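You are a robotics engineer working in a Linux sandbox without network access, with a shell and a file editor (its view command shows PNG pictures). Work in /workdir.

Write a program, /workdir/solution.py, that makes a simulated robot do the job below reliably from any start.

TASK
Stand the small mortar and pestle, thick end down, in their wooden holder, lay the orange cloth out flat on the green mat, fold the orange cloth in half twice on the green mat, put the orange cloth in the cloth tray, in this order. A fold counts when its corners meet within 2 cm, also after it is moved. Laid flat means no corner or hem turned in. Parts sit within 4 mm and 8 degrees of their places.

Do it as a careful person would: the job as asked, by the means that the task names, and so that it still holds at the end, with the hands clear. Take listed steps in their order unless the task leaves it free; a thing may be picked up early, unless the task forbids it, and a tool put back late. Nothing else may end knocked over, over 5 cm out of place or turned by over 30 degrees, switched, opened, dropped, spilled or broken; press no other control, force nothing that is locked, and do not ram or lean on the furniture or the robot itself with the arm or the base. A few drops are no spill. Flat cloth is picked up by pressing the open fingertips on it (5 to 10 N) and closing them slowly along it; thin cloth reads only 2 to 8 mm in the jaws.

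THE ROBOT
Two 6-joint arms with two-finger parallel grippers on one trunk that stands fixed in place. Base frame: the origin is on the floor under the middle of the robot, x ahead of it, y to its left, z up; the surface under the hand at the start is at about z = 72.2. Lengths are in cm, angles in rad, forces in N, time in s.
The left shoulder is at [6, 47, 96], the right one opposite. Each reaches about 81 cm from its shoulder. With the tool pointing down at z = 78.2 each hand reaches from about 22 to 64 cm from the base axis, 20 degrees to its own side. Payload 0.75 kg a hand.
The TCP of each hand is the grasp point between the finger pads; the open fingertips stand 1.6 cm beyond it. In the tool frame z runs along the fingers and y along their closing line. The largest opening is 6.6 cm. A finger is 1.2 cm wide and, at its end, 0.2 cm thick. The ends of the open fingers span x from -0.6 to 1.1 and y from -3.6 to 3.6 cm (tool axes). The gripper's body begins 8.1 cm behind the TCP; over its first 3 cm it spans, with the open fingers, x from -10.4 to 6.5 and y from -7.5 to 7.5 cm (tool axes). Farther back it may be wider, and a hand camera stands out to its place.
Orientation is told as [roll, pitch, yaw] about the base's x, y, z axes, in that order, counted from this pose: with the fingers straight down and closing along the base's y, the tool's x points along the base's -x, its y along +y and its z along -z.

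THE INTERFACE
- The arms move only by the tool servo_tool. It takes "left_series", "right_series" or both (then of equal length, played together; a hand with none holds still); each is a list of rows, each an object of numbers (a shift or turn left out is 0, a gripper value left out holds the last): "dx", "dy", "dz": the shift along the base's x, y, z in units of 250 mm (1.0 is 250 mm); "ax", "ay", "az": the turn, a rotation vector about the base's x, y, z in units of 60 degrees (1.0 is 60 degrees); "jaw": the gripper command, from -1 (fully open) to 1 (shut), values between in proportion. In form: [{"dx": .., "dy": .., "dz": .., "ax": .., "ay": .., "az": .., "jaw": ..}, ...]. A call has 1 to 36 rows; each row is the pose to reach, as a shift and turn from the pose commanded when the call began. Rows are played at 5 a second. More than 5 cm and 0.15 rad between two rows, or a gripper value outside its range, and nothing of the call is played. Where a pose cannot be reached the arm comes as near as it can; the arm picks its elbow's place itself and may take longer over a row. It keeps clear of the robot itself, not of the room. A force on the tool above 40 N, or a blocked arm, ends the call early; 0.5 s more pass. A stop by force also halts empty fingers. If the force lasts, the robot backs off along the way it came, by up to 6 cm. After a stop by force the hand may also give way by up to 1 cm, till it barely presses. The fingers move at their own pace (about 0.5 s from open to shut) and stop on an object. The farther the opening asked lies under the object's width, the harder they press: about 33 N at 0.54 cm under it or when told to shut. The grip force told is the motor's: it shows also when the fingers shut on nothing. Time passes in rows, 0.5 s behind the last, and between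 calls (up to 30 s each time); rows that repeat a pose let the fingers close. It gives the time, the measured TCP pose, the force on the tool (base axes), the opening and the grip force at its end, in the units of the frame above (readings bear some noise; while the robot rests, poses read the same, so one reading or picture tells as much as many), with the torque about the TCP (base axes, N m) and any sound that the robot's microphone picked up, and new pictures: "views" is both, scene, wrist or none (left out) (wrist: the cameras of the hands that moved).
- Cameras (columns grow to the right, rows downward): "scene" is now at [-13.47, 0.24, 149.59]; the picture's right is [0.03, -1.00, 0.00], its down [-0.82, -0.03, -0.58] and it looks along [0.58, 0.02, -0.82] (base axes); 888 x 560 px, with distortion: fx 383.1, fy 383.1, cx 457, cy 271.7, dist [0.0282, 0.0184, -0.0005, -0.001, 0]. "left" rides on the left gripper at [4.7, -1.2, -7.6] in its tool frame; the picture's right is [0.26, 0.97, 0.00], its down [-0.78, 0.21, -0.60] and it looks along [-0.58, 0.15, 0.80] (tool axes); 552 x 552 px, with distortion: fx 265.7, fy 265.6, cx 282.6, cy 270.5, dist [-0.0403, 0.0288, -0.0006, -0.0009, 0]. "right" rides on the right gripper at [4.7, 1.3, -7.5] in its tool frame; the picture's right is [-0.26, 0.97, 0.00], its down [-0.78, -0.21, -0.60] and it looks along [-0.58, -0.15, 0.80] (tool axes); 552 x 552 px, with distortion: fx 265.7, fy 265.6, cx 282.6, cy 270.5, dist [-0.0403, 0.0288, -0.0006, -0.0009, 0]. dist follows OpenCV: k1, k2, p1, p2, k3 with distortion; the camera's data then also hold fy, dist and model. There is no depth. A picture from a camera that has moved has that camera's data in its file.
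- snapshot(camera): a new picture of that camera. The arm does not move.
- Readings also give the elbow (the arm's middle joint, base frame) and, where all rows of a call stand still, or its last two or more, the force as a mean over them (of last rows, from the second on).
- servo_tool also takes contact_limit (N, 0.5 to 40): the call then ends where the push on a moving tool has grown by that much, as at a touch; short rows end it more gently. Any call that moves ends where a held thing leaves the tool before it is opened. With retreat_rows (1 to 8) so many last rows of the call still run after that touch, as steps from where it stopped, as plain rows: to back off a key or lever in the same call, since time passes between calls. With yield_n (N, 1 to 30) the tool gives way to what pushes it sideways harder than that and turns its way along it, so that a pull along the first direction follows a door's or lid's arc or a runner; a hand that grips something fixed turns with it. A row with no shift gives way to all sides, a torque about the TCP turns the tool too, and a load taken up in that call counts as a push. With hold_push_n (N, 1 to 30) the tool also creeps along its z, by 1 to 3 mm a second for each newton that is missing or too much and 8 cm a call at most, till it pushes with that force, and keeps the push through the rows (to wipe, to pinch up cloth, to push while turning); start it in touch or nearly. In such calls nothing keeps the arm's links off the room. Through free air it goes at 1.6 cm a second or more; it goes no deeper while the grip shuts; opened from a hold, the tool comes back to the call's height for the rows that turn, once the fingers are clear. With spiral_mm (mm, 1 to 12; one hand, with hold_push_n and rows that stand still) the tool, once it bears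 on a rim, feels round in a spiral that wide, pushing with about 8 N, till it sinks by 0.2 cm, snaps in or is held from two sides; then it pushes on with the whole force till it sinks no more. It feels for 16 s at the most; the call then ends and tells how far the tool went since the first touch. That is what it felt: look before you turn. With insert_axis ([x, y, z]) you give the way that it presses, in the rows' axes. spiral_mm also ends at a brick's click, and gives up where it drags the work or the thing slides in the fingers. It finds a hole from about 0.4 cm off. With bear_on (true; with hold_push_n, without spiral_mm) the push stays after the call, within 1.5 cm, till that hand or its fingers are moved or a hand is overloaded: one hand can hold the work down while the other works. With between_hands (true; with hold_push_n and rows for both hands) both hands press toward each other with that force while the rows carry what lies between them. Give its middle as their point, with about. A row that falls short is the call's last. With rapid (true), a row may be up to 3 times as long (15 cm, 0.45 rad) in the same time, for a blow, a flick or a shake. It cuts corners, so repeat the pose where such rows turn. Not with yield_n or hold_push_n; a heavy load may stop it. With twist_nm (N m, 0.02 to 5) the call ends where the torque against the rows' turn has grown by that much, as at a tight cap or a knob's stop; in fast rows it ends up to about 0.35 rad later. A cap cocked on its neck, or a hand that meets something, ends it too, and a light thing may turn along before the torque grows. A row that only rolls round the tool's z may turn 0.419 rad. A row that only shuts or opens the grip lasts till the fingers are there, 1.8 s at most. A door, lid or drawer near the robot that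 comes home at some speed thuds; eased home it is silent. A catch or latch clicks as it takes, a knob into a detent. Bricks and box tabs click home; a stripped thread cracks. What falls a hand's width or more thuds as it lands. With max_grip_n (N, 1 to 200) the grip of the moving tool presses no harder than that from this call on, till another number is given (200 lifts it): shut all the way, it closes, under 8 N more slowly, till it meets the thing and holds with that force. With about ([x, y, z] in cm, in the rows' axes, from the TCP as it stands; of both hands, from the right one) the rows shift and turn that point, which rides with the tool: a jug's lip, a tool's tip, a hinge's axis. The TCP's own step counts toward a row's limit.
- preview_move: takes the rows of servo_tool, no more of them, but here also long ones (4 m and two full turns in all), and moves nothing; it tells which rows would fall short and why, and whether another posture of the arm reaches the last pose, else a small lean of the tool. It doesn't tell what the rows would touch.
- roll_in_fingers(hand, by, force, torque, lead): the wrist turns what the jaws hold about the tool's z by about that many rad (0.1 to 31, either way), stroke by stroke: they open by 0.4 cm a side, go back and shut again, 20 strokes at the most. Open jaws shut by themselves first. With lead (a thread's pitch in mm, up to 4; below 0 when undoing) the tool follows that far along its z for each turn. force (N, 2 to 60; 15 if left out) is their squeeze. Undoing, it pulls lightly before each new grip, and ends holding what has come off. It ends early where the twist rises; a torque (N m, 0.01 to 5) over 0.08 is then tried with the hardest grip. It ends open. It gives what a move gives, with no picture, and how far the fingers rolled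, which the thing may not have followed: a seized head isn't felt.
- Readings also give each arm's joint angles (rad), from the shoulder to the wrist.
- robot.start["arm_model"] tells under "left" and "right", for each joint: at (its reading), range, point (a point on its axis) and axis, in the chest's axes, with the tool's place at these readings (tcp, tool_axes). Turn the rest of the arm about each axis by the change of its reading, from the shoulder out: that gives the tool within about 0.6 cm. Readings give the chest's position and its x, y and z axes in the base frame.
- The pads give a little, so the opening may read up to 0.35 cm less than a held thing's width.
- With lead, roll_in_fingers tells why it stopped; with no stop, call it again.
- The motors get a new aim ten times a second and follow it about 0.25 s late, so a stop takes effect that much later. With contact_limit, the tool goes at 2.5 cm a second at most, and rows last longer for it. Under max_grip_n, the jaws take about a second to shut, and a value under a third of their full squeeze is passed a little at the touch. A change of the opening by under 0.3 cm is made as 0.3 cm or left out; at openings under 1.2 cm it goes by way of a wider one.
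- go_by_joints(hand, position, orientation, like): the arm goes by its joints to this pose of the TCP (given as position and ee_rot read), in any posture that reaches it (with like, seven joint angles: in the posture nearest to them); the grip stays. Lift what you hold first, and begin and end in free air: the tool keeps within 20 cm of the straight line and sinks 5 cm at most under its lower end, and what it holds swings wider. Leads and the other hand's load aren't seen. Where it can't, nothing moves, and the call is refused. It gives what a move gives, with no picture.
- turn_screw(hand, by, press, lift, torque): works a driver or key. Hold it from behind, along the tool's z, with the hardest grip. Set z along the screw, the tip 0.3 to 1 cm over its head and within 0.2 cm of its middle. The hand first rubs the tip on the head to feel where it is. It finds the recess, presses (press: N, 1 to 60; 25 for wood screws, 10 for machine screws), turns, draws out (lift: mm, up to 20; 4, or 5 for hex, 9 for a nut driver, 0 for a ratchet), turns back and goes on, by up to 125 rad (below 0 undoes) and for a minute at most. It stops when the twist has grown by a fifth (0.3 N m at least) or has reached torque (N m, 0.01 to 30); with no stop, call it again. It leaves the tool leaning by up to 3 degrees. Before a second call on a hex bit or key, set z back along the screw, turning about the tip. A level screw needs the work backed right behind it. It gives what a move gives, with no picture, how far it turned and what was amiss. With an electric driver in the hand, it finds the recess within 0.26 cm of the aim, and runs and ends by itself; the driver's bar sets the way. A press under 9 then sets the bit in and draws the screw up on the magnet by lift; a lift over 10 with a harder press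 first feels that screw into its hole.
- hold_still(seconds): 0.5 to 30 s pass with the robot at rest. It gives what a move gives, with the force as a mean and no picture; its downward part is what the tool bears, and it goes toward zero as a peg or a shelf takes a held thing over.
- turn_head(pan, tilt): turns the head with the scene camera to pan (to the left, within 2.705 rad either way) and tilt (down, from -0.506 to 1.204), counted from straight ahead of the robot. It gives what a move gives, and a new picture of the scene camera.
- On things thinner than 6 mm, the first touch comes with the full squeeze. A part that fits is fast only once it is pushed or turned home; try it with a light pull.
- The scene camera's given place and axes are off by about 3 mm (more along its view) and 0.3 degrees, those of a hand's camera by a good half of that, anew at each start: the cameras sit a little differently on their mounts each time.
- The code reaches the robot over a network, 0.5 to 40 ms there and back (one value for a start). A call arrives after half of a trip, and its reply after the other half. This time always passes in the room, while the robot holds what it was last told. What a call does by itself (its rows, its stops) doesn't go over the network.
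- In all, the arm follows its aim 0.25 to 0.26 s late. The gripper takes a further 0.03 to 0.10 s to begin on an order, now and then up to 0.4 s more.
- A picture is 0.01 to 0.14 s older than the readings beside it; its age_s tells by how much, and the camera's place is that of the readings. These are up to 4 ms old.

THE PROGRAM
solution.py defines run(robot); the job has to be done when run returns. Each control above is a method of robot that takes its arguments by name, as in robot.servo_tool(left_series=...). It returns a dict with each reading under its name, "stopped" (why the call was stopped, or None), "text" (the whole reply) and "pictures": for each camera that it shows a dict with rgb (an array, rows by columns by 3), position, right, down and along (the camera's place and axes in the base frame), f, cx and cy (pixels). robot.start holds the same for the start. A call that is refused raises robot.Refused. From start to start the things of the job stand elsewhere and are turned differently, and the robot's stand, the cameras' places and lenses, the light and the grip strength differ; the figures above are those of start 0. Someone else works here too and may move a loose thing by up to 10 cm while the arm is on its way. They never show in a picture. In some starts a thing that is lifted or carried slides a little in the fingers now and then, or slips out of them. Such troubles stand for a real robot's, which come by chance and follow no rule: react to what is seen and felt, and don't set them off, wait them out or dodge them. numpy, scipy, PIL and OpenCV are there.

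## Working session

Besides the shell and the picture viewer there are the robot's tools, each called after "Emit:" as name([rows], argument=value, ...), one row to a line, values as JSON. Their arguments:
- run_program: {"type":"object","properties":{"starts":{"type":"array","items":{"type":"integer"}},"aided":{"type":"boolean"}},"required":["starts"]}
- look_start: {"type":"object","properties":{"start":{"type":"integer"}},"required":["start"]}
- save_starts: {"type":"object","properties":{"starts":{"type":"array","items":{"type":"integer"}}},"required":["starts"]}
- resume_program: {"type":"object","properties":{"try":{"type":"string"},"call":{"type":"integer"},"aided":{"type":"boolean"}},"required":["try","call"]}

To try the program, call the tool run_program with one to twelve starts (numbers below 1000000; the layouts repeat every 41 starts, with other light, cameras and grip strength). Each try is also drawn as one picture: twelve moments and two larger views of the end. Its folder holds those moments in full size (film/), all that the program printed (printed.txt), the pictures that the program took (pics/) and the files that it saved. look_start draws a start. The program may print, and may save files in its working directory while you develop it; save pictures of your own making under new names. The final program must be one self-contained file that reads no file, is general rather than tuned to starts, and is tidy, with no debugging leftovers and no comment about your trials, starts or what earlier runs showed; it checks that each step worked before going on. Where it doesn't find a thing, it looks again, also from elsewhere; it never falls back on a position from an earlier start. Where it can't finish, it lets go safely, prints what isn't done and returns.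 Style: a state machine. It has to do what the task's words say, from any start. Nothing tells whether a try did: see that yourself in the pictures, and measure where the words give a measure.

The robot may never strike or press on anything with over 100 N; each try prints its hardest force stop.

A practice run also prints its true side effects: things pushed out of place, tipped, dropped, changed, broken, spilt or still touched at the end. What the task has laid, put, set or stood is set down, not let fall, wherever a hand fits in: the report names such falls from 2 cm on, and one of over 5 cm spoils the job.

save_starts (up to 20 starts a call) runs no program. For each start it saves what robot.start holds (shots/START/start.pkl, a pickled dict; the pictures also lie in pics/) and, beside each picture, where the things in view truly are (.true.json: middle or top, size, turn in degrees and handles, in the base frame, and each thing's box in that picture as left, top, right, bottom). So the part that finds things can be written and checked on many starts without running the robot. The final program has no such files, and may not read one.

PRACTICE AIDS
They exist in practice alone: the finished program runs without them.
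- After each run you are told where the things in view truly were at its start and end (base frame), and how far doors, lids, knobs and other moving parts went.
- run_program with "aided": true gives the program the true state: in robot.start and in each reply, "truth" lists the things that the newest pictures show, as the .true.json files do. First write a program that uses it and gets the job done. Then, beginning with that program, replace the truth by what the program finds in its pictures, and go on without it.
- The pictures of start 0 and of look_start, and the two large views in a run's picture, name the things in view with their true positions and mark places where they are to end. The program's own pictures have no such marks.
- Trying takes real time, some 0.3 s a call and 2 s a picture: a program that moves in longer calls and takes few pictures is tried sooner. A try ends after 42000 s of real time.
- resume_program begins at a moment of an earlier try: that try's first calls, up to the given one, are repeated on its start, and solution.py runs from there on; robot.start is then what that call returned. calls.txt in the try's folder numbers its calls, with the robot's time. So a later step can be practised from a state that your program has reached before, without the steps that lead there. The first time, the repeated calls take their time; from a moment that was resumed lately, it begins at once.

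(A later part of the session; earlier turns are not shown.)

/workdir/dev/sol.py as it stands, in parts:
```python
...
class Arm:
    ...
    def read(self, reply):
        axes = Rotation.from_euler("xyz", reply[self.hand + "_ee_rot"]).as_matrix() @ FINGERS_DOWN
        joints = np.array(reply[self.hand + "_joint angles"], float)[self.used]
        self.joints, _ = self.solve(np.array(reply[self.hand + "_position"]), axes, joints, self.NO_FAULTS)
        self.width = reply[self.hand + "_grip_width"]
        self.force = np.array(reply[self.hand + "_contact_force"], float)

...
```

Emit:
run_program(starts=[94,95,96,97,98,99,100,101,123,124,125,86], aided=true)

```text
start 94: the program ran to its end; ended at 879 s after 490 calls; force stops 0; side effects: none; picture: runs/085_start94/film.png
truly, at the start (base frame, cm): small cream mortar middle [22.4, 29.6, 73.7], turned -96.0 degrees; small cream pestle middle [24.2, 36.1, 75.5], turned -118.0 degrees; orange cloth middle [38.6, 37.3, 73.8], its own corners [[44.8, 34.3, 72.4], [36.8, 30.4, 72.1], [47.1, 38.0, 73.1], [42.5, 49.9, 72.2]], 25% lying open; green mat top [36.5, 3.0, 72.2], turned -90.0 degrees; cloth tray top [40.0, -29.5, 72.4], turned -90.0 degrees; cloth tray middle [40.0, -29.5, 73.2], turned -90.0 degrees; wooden mortar holder middle [23.0, -28.5, 73.7], turned -90.0 degrees; leaflet middle [71.1, 6.0, 85.3], turned 90.0 degrees
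truly, at the end (base frame, cm): small cream mortar middle [23.0, -24.3, 74.5], turned -73.0 degrees; small cream pestle middle [23.1, -33.2, 76.3], turned -118.0 degrees; orange cloth middle [42.7, 3.2, 72.4], its own corners [[27.2, -12.6, 73.4], [57.5, -10.5, 73.8], [58.6, 17.9, 72.5], [27.3, 18.8, 72.3]], 97% lying open; green mat top [36.5, 3.0, 72.2], turned -90.0 degrees; cloth tray top [40.0, -29.5, 72.4], turned -90.0 degrees; wooden mortar holder middle [23.0, -28.4, 73.7], turned -90.0 degrees; cloth tray middle [40.0, -29.5, 73.2], turned -90.0 degrees

start 95: the program ran to its end; ended at 928 s after 483 calls; force stops 0; side effects: none; picture: runs/085_start95/film.png
truly, at the start (base frame, cm): small cream mortar middle [28.1, 38.0, 73.7], turned -101.0 degrees; small cream pestle middle [28.9, 46.3, 75.5], turned 32.0 degrees; orange cloth middle [46.5, 43.6, 74.1], its own corners [[53.2, 41.7, 72.1], [46.2, 34.4, 72.1], [47.3, 39.5, 78.2], [44.9, 57.1, 72.1]], 23% lying open; green mat top [41.5, 8.0, 72.2], turned -90.0 degrees; cloth tray top [45.0, -24.5, 72.4], turned -90.0 degrees; wooden mortar holder middle [28.0, -23.5, 73.7], turned -90.0 degrees; cloth tray middle [45.0, -24.5, 73.2], turned -90.0 degrees
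truly, at the end (base frame, cm): small cream mortar middle [28.0, -19.2, 74.5], turned -101.0 degrees; small cream pestle middle [28.0, -28.2, 76.3], turned 31.0 degrees; orange cloth middle [42.3, 6.0, 72.4], its own corners [[58.1, 21.6, 72.6], [27.5, 21.3, 74.0], [26.9, -9.6, 72.3], [56.2, -7.7, 72.3]], 98% lying open; green mat top [41.5, 8.0, 72.2], turned -90.0 degrees; cloth tray top [45.0, -24.5, 72.4], turned -90.0 degrees; wooden mortar holder middle [27.9, -23.5, 73.7], turned -91.0 degrees; cloth tray middle [45.0, -24.5, 73.2], turned -90.0 degrees

start 96: the program ran to its end; ended at 1002 s after 554 calls; force stops 0; side effects: none; picture: runs/085_start96/film.png
truly, at the start (base frame, cm): small cream mortar middle [25.1, 22.6, 73.7], turned -112.0 degrees; small cream pestle middle [26.8, 36.7, 75.5], turned 151.0 degrees; orange cloth middle [39.9, 27.1, 74.1], its own corners [[46.4, 26.9, 72.1], [46.1, 20.7, 72.1], [32.7, 24.3, 72.1], [40.7, 40.9, 72.2]], 23% lying open; green mat top [36.5, -7.0, 72.2], turned -90.0 degrees; cloth tray top [40.0, -39.5, 72.4], turned -90.0 degrees
truly, at the end (base frame, cm): small cream mortar middle [22.9, -34.2, 74.5], turned -125.0 degrees; small cream pestle middle [22.9, -43.3, 76.3], turned -176.0 degrees; orange cloth middle [39.7, -41.1, 72.8], its own corners [[32.4, -34.3, 72.5], [30.9, -35.2, 73.1], [31.0, -34.4, 73.1], [31.6, -34.2, 72.6]], 26% lying open; green mat top [36.5, -7.0, 72.2], turned -90.0 degrees; cloth tray top [40.0, -39.5, 72.4], turned -90.0 degrees; wooden mortar holder middle [22.9, -38.5, 73.7], turned -89.0 degrees; cloth tray middle [40.0, -39.5, 73.2], turned -90.0 degrees

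start 97: the program ran to its end; ended at 1137 s after 593 calls; force stops 0; side effects: none; picture: runs/085_start97/film.png
truly, at the start (base frame, cm): small cream mortar middle [32.1, 30.8, 73.7], turned -106.0 degrees; small cream pestle middle [32.1, 43.8, 75.5], turned -51.0 degrees; orange cloth middle [45.2, 36.4, 74.3], its own corners [[51.0, 33.8, 72.1], [41.7, 29.6, 72.1], [41.5, 34.0, 79.6], [49.8, 49.9, 72.1]], 22% lying open; green mat top [41.5, 3.0, 72.2], turned -90.0 degrees; cloth tray top [45.0, -29.5, 72.4], turned -90.0 degrees; wooden mortar holder middle [28.0, -28.5, 73.7], turned -90.0 degrees; cloth tray middle [45.0, -29.5, 73.2], turned -90.0 degrees
truly, at the end (base frame, cm): small cream mortar middle [27.7, -24.2, 74.5], turned -105.0 degrees; small cream pestle middle [27.8, -33.1, 76.3], turned -54.0 degrees; orange cloth middle [34.8, -1.4, 72.9], its own corners [[41.7, 7.2, 72.8], [40.9, 3.4, 74.0], [40.1, 7.1, 72.3], [39.7, 8.3, 72.3]], 27% lying open; green mat top [41.5, 3.0, 72.2], turned -90.0 degrees; cloth tray top [45.0, -29.5, 72.4], turned -90.0 degrees; wooden mortar holder middle [27.8, -28.4, 73.7], turned -90.0 degrees; cloth tray middle [45.0, -29.5, 73.2], turned -90.0 degrees

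start 98: the program ran to its end; ended at 993 s after 560 calls; force stops 0; side effects: none; picture: runs/085_start98/film.png
truly, at the start (base frame, cm): small cream mortar middle [24.8, 31.3, 73.7], turned -21.0 degrees; small cream pestle middle [26.2, 41.0, 75.5], turned 66.0 degrees; orange cloth middle [40.8, 33.9, 74.3], its own corners [[47.3, 31.9, 72.1], [40.1, 25.5, 72.1], [39.6, 29.5, 78.6], [41.8, 47.0, 72.2]], 22% lying open; green mat top [36.5, -2.0, 72.2], turned -90.0 degrees; cloth tray top [40.0, -34.5, 72.4], turned -90.0 degrees; cloth tray middle [40.0, -34.5, 73.2], turned -90.0 degrees; wooden mortar holder middle [23.0, -33.5, 73.7], turned -90.0 degrees; leaflet middle [71.1, 1.0, 85.3], turned 90.0 degrees
truly, at the end (base frame, cm): small cream mortar middle [23.0, -29.4, 74.5], turned -21.0 degrees; small cream pestle middle [23.0, -38.5, 76.3], turned 80.0 degrees; orange cloth middle [34.3, 1.7, 72.5], its own corners [[42.3, -13.2, 72.3], [41.3, 17.2, 73.1], [42.6, 16.4, 72.3], [40.7, -14.0, 73.2]], 50% lying open; green mat top [36.5, -2.0, 72.2], turned -90.0 degrees; cloth tray top [40.0, -34.5, 72.4], turned -90.0 degrees; wooden mortar holder middle [23.0, -33.6, 73.7], turned -91.0 degrees; cloth tray middle [40.0, -34.5, 73.2], turned -90.0 degrees

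start 99: the program ran to its end; ended at 1175 s after 636 calls; force stops 0; side effects: none; picture: runs/085_start99/film.png
truly, at the start (base frame, cm): small cream mortar middle [29.1, 37.8, 73.7], turned -100.0 degrees; small cream pestle middle [25.2, 54.1, 75.5], turned -85.0 degrees; orange cloth middle [40.6, 41.1, 74.1], its own corners [[46.8, 39.7, 73.5], [39.7, 32.9, 72.1], [35.5, 37.2, 75.1], [46.0, 52.9, 72.1]], 20% lying open; green mat top [41.5, 8.0, 72.2], turned -90.0 degrees; cloth tray top [45.0, -24.5, 72.4], turned -90.0 degrees; wooden mortar holder middle [28.0, -23.5, 73.7], turned -90.0 degrees; cloth tray middle [45.0, -24.5, 73.2], turned -90.0 degrees
truly, at the end (base frame, cm): small cream mortar middle [28.3, -19.1, 74.5], turned -100.0 degrees; small cream pestle middle [28.0, -28.0, 76.3], turned -86.0 degrees; orange cloth middle [34.9, 6.1, 72.5], its own corners [[42.6, 21.3, 73.0], [43.0, 20.8, 73.0], [41.7, -9.9, 72.3], [42.5, -7.4, 72.3]], 50% lying open; green mat top [41.5, 8.0, 72.2], turned -90.0 degrees; cloth tray top [45.0, -24.5, 72.4], turned -90.0 degrees; wooden mortar holder middle [28.2, -23.3, 73.7], turned -91.0 degrees; cloth tray middle [45.0, -24.5, 73.2], turned -90.0 degrees

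start 100: the program ran to its end; ended at 789 s after 466 calls; force stops 0; side effects: none; picture: runs/085_start100/film.png
truly, at the start (base frame, cm): small cream mortar middle [25.4, 37.5, 73.7], turned -101.0 degrees; small cream pestle middle [34.4, 40.6, 75.5], turned -80.0 degrees; orange cloth middle [45.5, 44.4, 74.1], its own corners [[50.1, 38.9, 72.1], [41.6, 37.5, 72.1], [41.4, 41.5, 75.8], [53.2, 55.1, 72.1]], 20% lying open; green mat top [41.5, 8.0, 72.2], turned -90.0 degrees; cloth tray top [45.0, -24.5, 72.4], turned -90.0 degrees; wooden mortar holder middle [28.0, -23.5, 73.7], turned -90.0 degrees; cloth tray middle [45.0, -24.5, 73.2], turned -90.0 degrees
truly, at the end (base frame, cm): small cream mortar middle [28.1, -19.1, 74.5], turned -101.0 degrees; small cream pestle middle [28.1, -28.0, 76.3], turned -84.0 degrees; orange cloth middle [44.9, -25.5, 72.8], its own corners [[36.2, -19.4, 72.8], [36.2, -19.8, 72.7], [36.1, -19.5, 73.5], [36.4, -18.9, 72.9]], 26% lying open; green mat top [41.5, 8.0, 72.2], turned -90.0 degrees; cloth tray top [45.0, -24.5, 72.4], turned -90.0 degrees; wooden mortar holder middle [28.1, -23.3, 73.7], turned -90.0 degrees; cloth tray middle [45.0, -24.5, 73.2], turned -90.0 degrees

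start 101: the program ran to its end; ended at 631 s after 389 calls; force stops 0; side effects: none; picture: runs/085_start101/film.png
truly, at the start (base frame, cm): small cream mortar middle [31.7, 38.6, 73.7], turned -101.0 degrees; small cream pestle middle [24.6, 43.0, 75.5], turned 28.0 degrees; orange cloth middle [49.9, 42.3, 74.0], its own corners [[54.8, 37.2, 72.1], [45.3, 35.6, 72.1], [49.2, 44.4, 76.5], [55.6, 54.3, 72.1]], 24% lying open; green mat top [41.5, 8.0, 72.2], turned -90.0 degrees; cloth tray top [45.0, -24.5, 72.4], turned -90.0 degrees; wooden mortar holder middle [28.0, -23.5, 73.7], turned -90.0 degrees; cloth tray middle [45.0, -24.5, 73.2], turned -90.0 degrees
truly, at the end (base frame, cm): small cream mortar middle [28.2, -19.2, 74.5], turned -99.0 degrees; small cream pestle middle [28.1, -28.2, 76.3], turned 16.0 degrees; orange cloth middle [45.2, -25.6, 72.8], its own corners [[36.7, -18.7, 72.6], [37.8, -18.1, 72.6], [37.5, -19.0, 73.0], [38.1, -17.6, 72.6]], 27% lying open; green mat top [41.5, 8.0, 72.2], turned -90.0 degrees; cloth tray top [45.0, -24.5, 72.4], turned -90.0 degrees; wooden mortar holder middle [28.2, -23.4, 73.7], turned -90.0 degrees; cloth tray middle [45.0, -24.5, 73.2], turned -90.0 degrees

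start 123: the program ran to its end; ended at 956 s after 629 calls; force stops 0; side effects: none; picture: runs/085_start123/film.png
truly, at the start (base frame, cm): small cream mortar middle [32.1, 36.3, 73.7], turned 0.0 degrees; small cream pestle middle [24.6, 53.8, 75.5], turned 50.0 degrees; orange cloth middle [47.8, 42.5, 74.2], its own corners [[53.9, 39.0, 72.4], [45.2, 35.8, 72.1], [47.1, 39.7, 79.6], [51.4, 54.2, 72.1]], 23% lying open; green mat top [41.5, 8.0, 72.2], turned -90.0 degrees; cloth tray top [45.0, -24.5, 72.4], turned -90.0 degrees; wooden mortar holder middle [28.0, -23.5, 73.7], turned -90.0 degrees; cloth tray middle [45.0, -24.5, 73.2], turned -90.0 degrees
truly, at the end (base frame, cm): small cream mortar middle [28.1, -19.2, 74.5], turned -1.0 degrees; small cream pestle middle [28.0, -28.4, 76.3], turned 52.0 degrees; orange cloth middle [43.9, 6.0, 72.4], its own corners [[59.7, -8.5, 72.8], [53.6, 22.1, 73.3], [29.1, 21.7, 72.6], [30.2, -8.0, 72.3]], 91% lying open; green mat top [41.5, 8.0, 72.2], turned -90.0 degrees; cloth tray top [45.0, -24.5, 72.4], turned -90.0 degrees; wooden mortar holder middle [28.0, -23.5, 73.7], turned -91.0 degrees; cloth tray middle [45.0, -24.5, 73.2], turned -90.0 degrees

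start 124: the program ran to its end; ended at 949 s after 536 calls; force stops 0; side effects: none; picture: runs/085_start124/film.png
truly, at the start (base frame, cm): small cream mortar middle [27.0, 35.4, 73.7], turned -101.0 degrees; small cream pestle middle [26.9, 50.8, 75.5], turned -38.0 degrees; orange cloth middle [40.0, 44.3, 74.1], its own corners [[47.2, 44.2, 72.1], [41.4, 35.3, 72.1], [36.5, 46.5, 77.0], [36.4, 57.1, 72.3]], 20% lying open; green mat top [36.5, 8.0, 72.2], turned -90.0 degrees; cloth tray top [40.0, -24.5, 72.4], turned -90.0 degrees; wooden mortar holder middle [23.0, -23.5, 73.7], turned -90.0 degrees; cloth tray middle [40.0, -24.5, 73.2], turned -90.0 degrees
truly, at the end (base frame, cm): small cream mortar middle [23.4, -18.8, 74.5], turned -117.0 degrees; small cream pestle middle [23.4, -27.8, 76.3], turned -31.0 degrees; orange cloth middle [34.9, 2.9, 72.5], its own corners [[43.5, 17.5, 72.4], [40.8, 19.1, 72.3], [42.9, -11.4, 72.3], [41.5, -12.6, 73.2]], 51% lying open; green mat top [36.5, 8.0, 72.2], turned -90.0 degrees; cloth tray top [40.0, -24.5, 72.4], turned -90.0 degrees; wooden mortar holder middle [23.4, -23.0, 73.7], turned -91.0 degrees; cloth tray middle [40.0, -24.5, 73.2], turned -90.0 degrees

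start 125: the program ran to its end; ended at 649 s after 398 calls; force stops 0; side effects: none; picture: runs/085_start125/film.png
truly, at the start (base frame, cm): small cream mortar middle [27.3, 23.6, 73.7], turned -104.0 degrees; small cream pestle middle [28.9, 34.0, 75.5], turned -71.0 degrees; orange cloth middle [34.4, 29.0, 74.3], its own corners [[40.5, 27.0, 72.3], [33.2, 20.1, 72.1], [30.8, 25.4, 75.9], [38.0, 41.0, 72.2]], 20% lying open; green mat top [36.5, -7.0, 72.2], turned -90.0 degrees; cloth tray top [40.0, -39.5, 72.4], turned -90.0 degrees; leaflet middle [71.1, -4.0, 85.3], turned 90.0 degrees; cloth tray middle [40.0, -39.5, 73.2], turned -90.0 degrees; wooden mortar holder middle [23.0, -38.5, 73.7], turned -90.0 degrees
truly, at the end (base frame, cm): small cream mortar middle [23.0, -34.2, 74.5], turned -117.0 degrees; small cream pestle middle [23.0, -43.2, 76.3], turned -84.0 degrees; orange cloth middle [39.7, -40.4, 72.8], its own corners [[32.1, -33.2, 72.7], [32.1, -33.3, 72.5], [31.9, -33.3, 73.2], [32.0, -32.8, 72.8]], 26% lying open; green mat top [36.5, -7.0, 72.2], turned -90.0 degrees; cloth tray top [40.0, -39.5, 72.4], turned -90.0 degrees; wooden mortar holder middle [23.1, -38.4, 73.7], turned -90.0 degrees; cloth tray middle [40.0, -39.5, 73.2], turned -90.0 degrees

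start 86: the program ran to its end; ended at 1415 s after 781 calls; force stops 0; side effects: none; picture: runs/085_start86/film.png
truly, at the start (base frame, cm): small cream mortar middle [26.1, 21.5, 73.7], turned -74.0 degrees; small cream pestle middle [25.9, 34.0, 75.5], turned -40.0 degrees; orange cloth middle [39.8, 30.0, 74.7], its own corners [[46.4, 27.0, 72.1], [39.9, 20.6, 72.2], [38.6, 25.5, 78.8], [38.2, 43.9, 72.1]], 18% lying open; green mat top [36.5, -7.0, 72.2], turned -90.0 degrees; cloth tray top [40.0, -39.5, 72.4], turned -90.0 degrees; cloth tray middle [40.0, -39.5, 73.2], turned -90.0 degrees; wooden mortar holder middle [23.0, -38.5, 73.7], turned -90.0 degrees; leaflet middle [71.1, -4.0, 85.3], turned 90.0 degrees
truly, at the end (base frame, cm): small cream mortar middle [22.8, -34.4, 74.5], turned -90.0 degrees; small cream pestle middle [22.8, -43.4, 76.3], turned -33.0 degrees; orange cloth middle [35.3, -3.0, 72.9], its own corners [[40.4, 5.7, 72.3], [40.3, 6.0, 73.3], [42.6, 5.9, 72.3], [41.2, 2.7, 72.9]], 28% lying open; green mat top [36.5, -7.0, 72.2], turned -90.0 degrees; cloth tray top [40.0, -39.5, 72.4], turned -90.0 degrees; wooden mortar holder middle [22.8, -38.6, 73.7], turned -91.0 degrees; cloth tray middle [40.0, -39.5, 73.2], turned -90.0 degrees
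```

```bash
cd /workdir; ls runs | tail -13; cat > dev/seq.py <<'E'
import sys,glob,re
AB=dict(set_up='',survey='sv',find_piece='',relay_piece='r',seat_piece='s',check_seat='',judge_cloth='',draw_out='D',lay_from_tip='',spread='S',lay_from_side='',smooth='M',centre_on_mat='',fold_once='F1',fold_again='F2',check_strip='',check_packet='',put_in_tray='T',check_tray='',check_holder='H',clear_hands='end',recover='',put_back='pb')
for d in sorted(glob.glob('/workdir/runs/'+sys.argv[1])):
    out=[];last=None;st=''
    for l in open(d+'/log.txt'):
        n=re.match(r'\[(\d+) t=(\d+) r=(\d+)\]',l)
        if not n: continue
        if m:=re.search(r'checkpoint (\w+)',l):
            st=m[1]; a=AB.get(st,st)
            if a: out.append(a+(f'@{n[1]}' if a[0] in 'FMT' or len(a)>3 else ''))
        elif (m:=re.search(r'LOOK (\d+).*\]\], ([\d.]+), [\d.]+\)',l)) and st=='judge_cloth': out.append(f'{float(m[2])*100:.0f}')
        elif m:=re.search(r'corner_gap.*-> ([\d.]+) (?:.*, ([\d.]+)\))?',l): out.append(f'[{float(m[1]):.1f}/{m[2]}]')
        elif m:=re.search(r'TROUBLE \w+ (.*) @',l): out.append('!'+m[1][:42]+'!')
        elif (m:=re.search(r'PAIRS.* ([\d.]+)$',l)) and st=='check_tray': out.append('='+m[1])
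        elif 'CUT' in l: out.append('CUT')
    print(d.split('start')[-1],f'r={n[3]}:',' '.join(out))
E
python3 dev/seq.py '085*'
```

```text
084_start82
085_start100
085_start101
085_start123
085_start124
085_start125
085_start86
085_start94
085_start95
085_start96
085_start97
085_start98
085_start99
100 r=2162: sv r s r s 20 D 40 S D 41 S D 48 S 50 S 96 M@258 98 F1@265 [5.5/4.2] [1.3/4.2] S 40 S 51 S 98 F1@353 [1.2/0.7] [0.8/0.7] F2@387 [1.1/1.1] T@436 =0.9 H end
101 r=1372: sv r s r s 24 D 47 S 74 S S 96 M@226 99 S S 97 M@262 98 F1@277 [0.9/1.4] [0.7/1.4] F2@313 [1.7/1.9] T@359 =1.8 H end
123 r=1741: sv r s r s 23 D 39 S D 51 S 48 S 87 M@239 !the cloth does not slide into place! 89 M@267 !the cloth does not slide into place! 90 M@295 !the cloth does not slide into place! 90 M@323 !the cloth does not slide into place! 90 M@351 !the cloth does not slide into place! 90 M@379 !the cloth does not slide into place! 90 M@407 !the cloth does not slide into place! 90 M@435 !the cloth does not slide into place! 91 M@463 !the cloth does not slide into place! 90 M@491 !the cloth does not slide into place! 90 M@519 !the cloth does not slide into place! 90 M@547 !the cloth does not slide into place! 91 M@575 !the cloth does not slide into place! 91 M@603 !the cloth does not slide into place! end
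124 r=2338: sv r !the mortar is not where it was! sv r s r s 20 D 54 S 60 S 98 M@238 99 S S 98 M@281 98 S S S 97 F1@328 [2.5/2.2] [1.6/2.2] S 99 M@389 100 S S 98 F1@430 [0.2/1.1] [1.4/1.1] S 98 F1@503 [3.4/3.1] [2.9/3.1] S CUT
125 r=1768: sv r s r s 20 D 33 S 40 S 72 S 98 M@261 98 F1@279 [0.2/0.6] [0.4/0.6] F2@325 [0.9/0.9] T@368 =0.7 H end
86 r=3617: sv r s r s 18 D 40 S 77 S S 95 M@240 97 S S 97 M@280 85 S S 98 F1@353 [2.0/3.1] [2.7/3.1] S 100 F1@420 [1.5/3.4] [4.2/3.4] S 98 F1@488 [0.8/3.0] [1.8/3.0] S 98 F1@547 !the cloth does not slide into place! 98 F1@581 !the cloth does not slide into place! 99 F1@615 !the cloth does not slide into place! 98 F1@649 !the cloth does not slide into place! 99 F1@683 [0.8/1.9] [1.3/1.9] F2@735 [3.7/3.5] D CUT
94 r=2215: sv r s r s 25 D 38 S 74 S 97 M@220 99 S S 98 M@256 99 S S S 99 F1@304 !there is no room to take the cloth! 36 S 72 S S 99 F1@382 [2.7/5.9] [6.7/5.9] S 97 M@444 99 S S 97 M@479 97 S CUT
95 r=2490: sv r s r s 23 D 44 S 77 S 97 M@205 99 S S 100 M@254 100 S 89 M@283 87 S 99 M@346 99 S S 53 D 44 S D 42 S 44 S 77 S 96 M@455 98 S CUT
96 r=2798: sv r s r s 23 D 42 S 33 S D 34 S 54 S 86 M@257 92 M@281 95 M@300 98 F1@316 [1.5/2.8] [3.0/2.8] S 100 F1@378 [1.0/1.5] [1.5/1.5] S 98 F1@439 [0.5/1.1] [1.2/1.1] F2@479 [0.9/2.0] T@524 =1.8 H end
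97 r=3039: sv r s r s 22 D 37 S 55 S 98 M@227 99 S S 99 M@272 100 S 98 M@304 98 S S 99 M@345 98 S 99 M@379 99 S S 98 M@413 100 F1@427 !the far corners are not in sight! 42 S 54 S 99 M@483 97 F1@506 [0.5/1.7] [0.7/1.7] F2@547 [4.0/5.3] D CUT
98 r=2615: sv r !the mortar is not where it was! sv r s r s 22 D 41 S 66 S S 73 S 92 M@254 99 M@276 99 S S 98 M@318 99 F1@340 [0.4/1.9] [1.4/1.9] S 99 M@396 100 F1@408 [2.4/1.8] [0.4/1.8] S 39 S 42 S 98 M@502 99 F1@521 [1.9/2.0] [2.2/2.0] S CUT
99 r=3128: sv r s r s 20 D 38 S 62 S S 87 M@227 93 M@282 92 M@317 94 S S 84 M@372 !the cloth does not slide into place! 86 M@400 90 M@457 88 D 44 S 71 S 98 M@517 97 F1@523 [1.9/1.8] [1.7/1.8] S 45 S 98 M@588 99 F1@600 [1.1/2.6] [2.7/2.6] S CUT
```

```bash
cd /workdir; cat > dev/f1.py <<'E'
import sys,glob,re,numpy as np
np.set_printoptions(precision=1,suppress=True,linewidth=200)
def tr(l):
    m=re.search(r'\((\[\[[-\d., \[\]]*\]\]), [\d.]+, [\d.]+\)\s*$',l); return np.array(eval(m[1])) if m else None
def folds(pat,name='fold_once'):
  for d in sorted(glob.glob('/workdir/runs/'+pat)):
    L=open(d+'/log.txt').read().split('\n'); before=None
    for k,l in enumerate(L):
        if 'checkpoint '+name in l:
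            e=next((j for j in range(k+1,len(L)) if 'checkpoint' in L[j] and 'check_strip' not in L[j] and 'check_packet' not in L[j]),len(L))
            so=next((j for j in range(k,e) if 'slip_out' in L[j]),None)
            if so is None: continue
            b=[tr(x) for x in L[:so] if 'LOOK' in x][-1]; a=[tr(x) for x in L[so:e] if 'LOOK' in x]
            yield d,l[1:4],b,a,L[k:so],L[so:e]
if __name__=='__main__':
  for d,n,b,a,pre,post in folds(sys.argv[1]):
    o=np.argsort(b[:,0]); nr,nl=sorted(o[:2],key=lambda i:b[i,1]); fr,fl=sorted(o[2:],key=lambda i:b[i,1])
    tips=[np.array(eval(x.split('->')[1])) for x in pre if 'tip_near' in x][-2:]
    f=lambda v:'(%4.1f %4.1f)'%tuple(v[:2])
    rel=[re.findall(r"\('(\w)', ([\d.]+), (?:\(\d, (\[[^\]]*\])\)|None)",x) for x in pre if ' carry ' in x]
    print(d[-3:].strip('t'),n,'z0',(b[[nl,nr,fl,fr],2]-72.3),'L',f(a[0][nl]-a[0][fl]),f(a[-1][nl]-a[-1][fl]),'R',f(a[0][nr]-a[0][fr]),f(a[-1][nr]-a[-1][fr]),'tiperr',*[f(t-a[0][i,:2]) if t.ndim else None for t,i in zip(tips,(fl,fr))],'held',*[r[2].replace(',','') for r in rel[-1]],sum('work_f' in x for x in pre))
E
python3 dev/f1.py '08[35]*'
```

```text
82 280 z0 [0.  0.5 0.  0. ] L (-1.2  0.5) (-1.3  0.6) R ( 0.4  1.8) ( 0.3  1.7) tiperr (-0.3  0.0) (-0.2 -0.4) held [0.8 -0.1 -0.9] [1.1 -0.1 -1.7] 1
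83 239 z0 [ 0.   0.  -0.2 -0.1] L (-1.2  0.4) (-1.1  0.4) R ( 0.5  1.5) ( 0.5  1.5) tiperr ( 0.3 -0.4) ( 0.7 -0.3) held [1.0 -0.3 -0.6] [0.6 0.2 -1.4] 1
87 283 z0 [ 0.   0.   1.2 -0.1] L ( 0.0  0.0) ( 0.0 -0.1) R ( 0.4  0.9) ( 1.1  0.3) tiperr ( 0.9  0.3) ( 1.0  0.7) held [-0.0 -0.4 -0.8] [1.1 0.4 0.4] 1
88 261 z0 [0.8 0.  0.9 0.1] L (-0.4  0.3) (-0.4  0.2) R ( 0.1 -0.2) ( 0.1 -0.2) tiperr (-0.2  0.2) (-0.1 -0.0) held [1.9 0.3 -1.6] [0.6 0.4 -1.4] 1
89 234 z0 [0.  0.8 0.6 0. ] L (-1.1 -0.4) (-0.5  0.1) R ( 0.4  0.7) ( 0.5  0.6) tiperr (-0.5 -0.1) (-0.5  0.1) held [0.6 0.3 -0.4] [1.8 -0.2 -1.7] 1
90 220 z0 [0.2 0.  0.2 0. ] L (-0.4  0.0) (-0.3  0.0) R (-0.8  0.1) (-0.8  0.0) tiperr (-0.2  0.1) (-0.2  0.0) held [0.7 -0.4 -1.4] [2.2 -0.4 -0.2] 1
91 297 z0 [0.  0.  0.4 1.3] L (-0.1 -0.7) ( 0.5 -0.1) R ( 0.1  0.3) ( 0.1  0.4) tiperr ( 0.5 -0.4) ( 1.7  0.1) held [0.9 -0.6 0.5] [1.5 0.5 0.2] 1
92 239 z0 [0.8 0.  1.1 0.1] L ( 2.4 -1.8) ( 2.5 -1.8) R (-0.5 -0.3) (-0.4 -0.6) tiperr ( 1.2 -0.1) ( 0.1  0.1) held [0.9 -0.2 -1.7] [0.8 0.2 -1.0] 1
93 321 z0 [0.9 0.  0.  0.4] L (-0.3 -0.4) (-0.1 -0.3) R (-0.5  0.0) (-0.3  0.0) tiperr (-0.6  0.3) ( 0.1  0.6) held [0.6 0.0 -1.6] [1.8 -0.1 -1.4] 1
100 265 z0 [0.  0.3 0.1 0.9] L (-1.1 -4.2) (-1.0 -4.1) R ( 0.6 -2.1) ( 0.5 -2.2) tiperr (-0.0 -0.2) ( 0.9 -0.7) held [0.8 -0.6 -1.4] [0.4 -2.1 0.7] 1
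100 353 z0 [0.  0.6 0.  1.3] L (-0.4 -0.2) (-0.3 -0.2) R ( 1.1 -1.0) ( 0.1 -0.7) tiperr (-1.7 -0.6) ( 1.9 -0.7) held [1.7 -0.2 -1.0] [1.0 -0.2 -0.5] 1
101 277 z0 [0.  0.5 0.3 1.2] L (-0.6 -0.1) (-0.2  0.4) R ( 1.2  0.4) ( 1.3  0.3) tiperr (-2.1  0.0) (-0.2  0.1) held [0.5 0.7 -0.7] [1.3 -0.8 -1.9] 1
124 328 z0 [ 0.4  0.3  0.2 -0.2] L ( 1.8 -1.3) ( 1.9 -1.2) R (-0.7 -1.6) (-0.7 -1.6) tiperr ( 0.8 -0.2) ( 0.5 -0.1) held [1.1 -0.3 -1.2] [1.3 0.2 -1.1] 1
124 430 z0 [ 0.8  0.1  0.8 -0.2] L ( 0.9  0.1) ( 0.9  0.0) R ( 0.8  0.5) ( 1.0  0.5) tiperr ( 1.1 -0.2) ( 0.2  0.1) held [1.2 -0.3 -1.5] [2.0 -0.1 -1.2] 1
124 503 z0 [ 0.1  0.  -0.2  0.1] L ( 2.9 -1.5) ( 2.7 -1.6) R (-1.4 -1.2) (-1.4 -1.2) tiperr ( 2.6 -0.9) (-1.2  0.0) held [0.1 -0.4 -0.7] [1.0 0.2 0.3] 1
125 279 z0 [ 1.1  0.   1.  -0.2] L (-0.1  0.3) (-0.1  0.3) R ( 0.1 -0.3) ( 0.2 -0.2) tiperr (-0.8  0.1) (-0.3 -0.1) held [0.3 0.2 -2.0] [1.8 0.2 -1.4] 1
86 353 z0 [0.  0.1 1.3 1.3] L ( 2.0 -0.8) ( 2.5 -0.2) R ( 3.1 -0.2) ( 3.0 -0.1) tiperr ( 0.2 -0.4) ( 0.6 -0.3) held [0.8 0.0 0.5] [0.9 -0.3 -1.5] 1
86 420 z0 [ 0.   0.   1.  -0.2] L ( 2.3  1.0) ( 2.2  1.0) R ( 1.6  2.6) ( 2.0  2.4) tiperr ( 0.8 -0.8) (-1.5 -0.4) held [1.3 0.1 -1.4] [1.3 -0.1 -0.2] 1
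86 488 z0 [0.  0.4 1.  0.9] L ( 1.1  0.0) ( 1.0  0.0) R ( 2.9  0.5) ( 2.9  0.2) tiperr ( 0.2 -0.1) ( 0.9  0.0) held [0.8 0.0 -1.5] [1.2 -0.3 -1.3] 1
86 683 z0 [ 0.   0.   1.5 -0.2] L ( 1.9 -0.3) ( 1.8 -0.2) R (-0.2  0.8) ( 0.4  0.2) tiperr ( 0.7 -0.3) (-0.6  0.3) held [1.1 1.5 0.2] [0.7 -0.1 -0.2] 1
94 382 z0 [0.  0.4 0.5 1.1] L (-1.6  1.8) (-1.3  2.0) R ( 4.7  3.2) ( 4.7  3.3) tiperr (-1.0 -0.3) ( 0.7 -2.1) held [1.2 0.2 -0.3] [0.4 -1.8 0.3] 1
96 316 z0 [0.9 0.1 1.8 0.8] L ( 0.3  0.6) ( 0.4  0.6) R ( 1.8  2.1) ( 1.9  2.0) tiperr ( 0.7 -1.3) (-0.7 -0.5) held [2.0 0.2 -1.5] [0.4 -0.3 -2.4] 1
96 378 z0 [ 0.   0.  -0.2 -0.2] L (-0.8  0.5) (-0.6  0.6) R ( 0.6  0.9) ( 0.6  0.8) tiperr (-1.8 -0.8) ( 0.0 -0.6) held [1.1 -0.3 -1.4] [0.5 -0.2 -1.2] 1
96 439 z0 [ 0.9  0.8  0.9 -0.2] L ( 0.1  0.1) ( 0.2  0.1) R ( 1.2  0.2) ( 1.1  0.2) tiperr (-0.0 -0.3) (-0.6 -0.5) held [1.6 0.2 -1.5] [0.0 -0.3 -1.4] 1
97 506 z0 [0.1 1.5 0.  0.5] L ( 1.7  0.2) ( 1.6  0.1) R ( 0.9  0.0) ( 1.4  0.0) tiperr ( 1.0 -0.8) (-0.5 -0.3) held [2.0 -0.1 -1.4] [-0.4 -0.2 -2.2] 1
98 340 z0 [ 0.   0.   1.6 -0.2] L ( 1.2  0.0) ( 1.2  0.0) R ( 1.2  1.0) ( 1.6  0.6) tiperr ( 2.0 -1.3) ( 0.9 -0.6) held [1.3 -0.6 0.1] [-0.9 0.3 0.8] 1
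98 408 z0 [0.  0.1 0.4 1.1] L (-0.6 -1.3) ( 0.6 -0.9) R ( 1.2 -0.7) ( 1.1  0.0) tiperr (-0.5 -0.7) ( 1.3 -0.8) held [2.5 -1.6 1.0] [1.1 0.1 -1.1] 1
98 521 z0 [ 0.   0.6 -0.1  1.1] L (-1.8  0.3) (-1.3  0.8) R ( 1.5  0.6) ( 1.6  0.8) tiperr (-0.3 -1.0) ( 1.2 -0.8) held [2.2 -0.7 0.6] [0.8 0.4 -0.4] 1
99 523 z0 [0.1 1.2 0.5 0. ] L (-1.5  0.7) (-1.1  1.1) R ( 0.4  1.3) ( 0.4  1.5) tiperr (-0.8 -0.1) (-0.7 -0.3) held [1.7 -0.6 -0.9] [1.1 -0.3 -1.4] 1
99 600 z0 [0.  0.9 1.4 0. ] L (-0.3  0.6) (-0.4  0.5) R ( 1.2  2.4) ( 0.8  2.5) tiperr (-0.1  0.2) (-0.3  0.2) held [1.3 -0.3 -0.4] [1.5 -0.4 -1.7] 1
```

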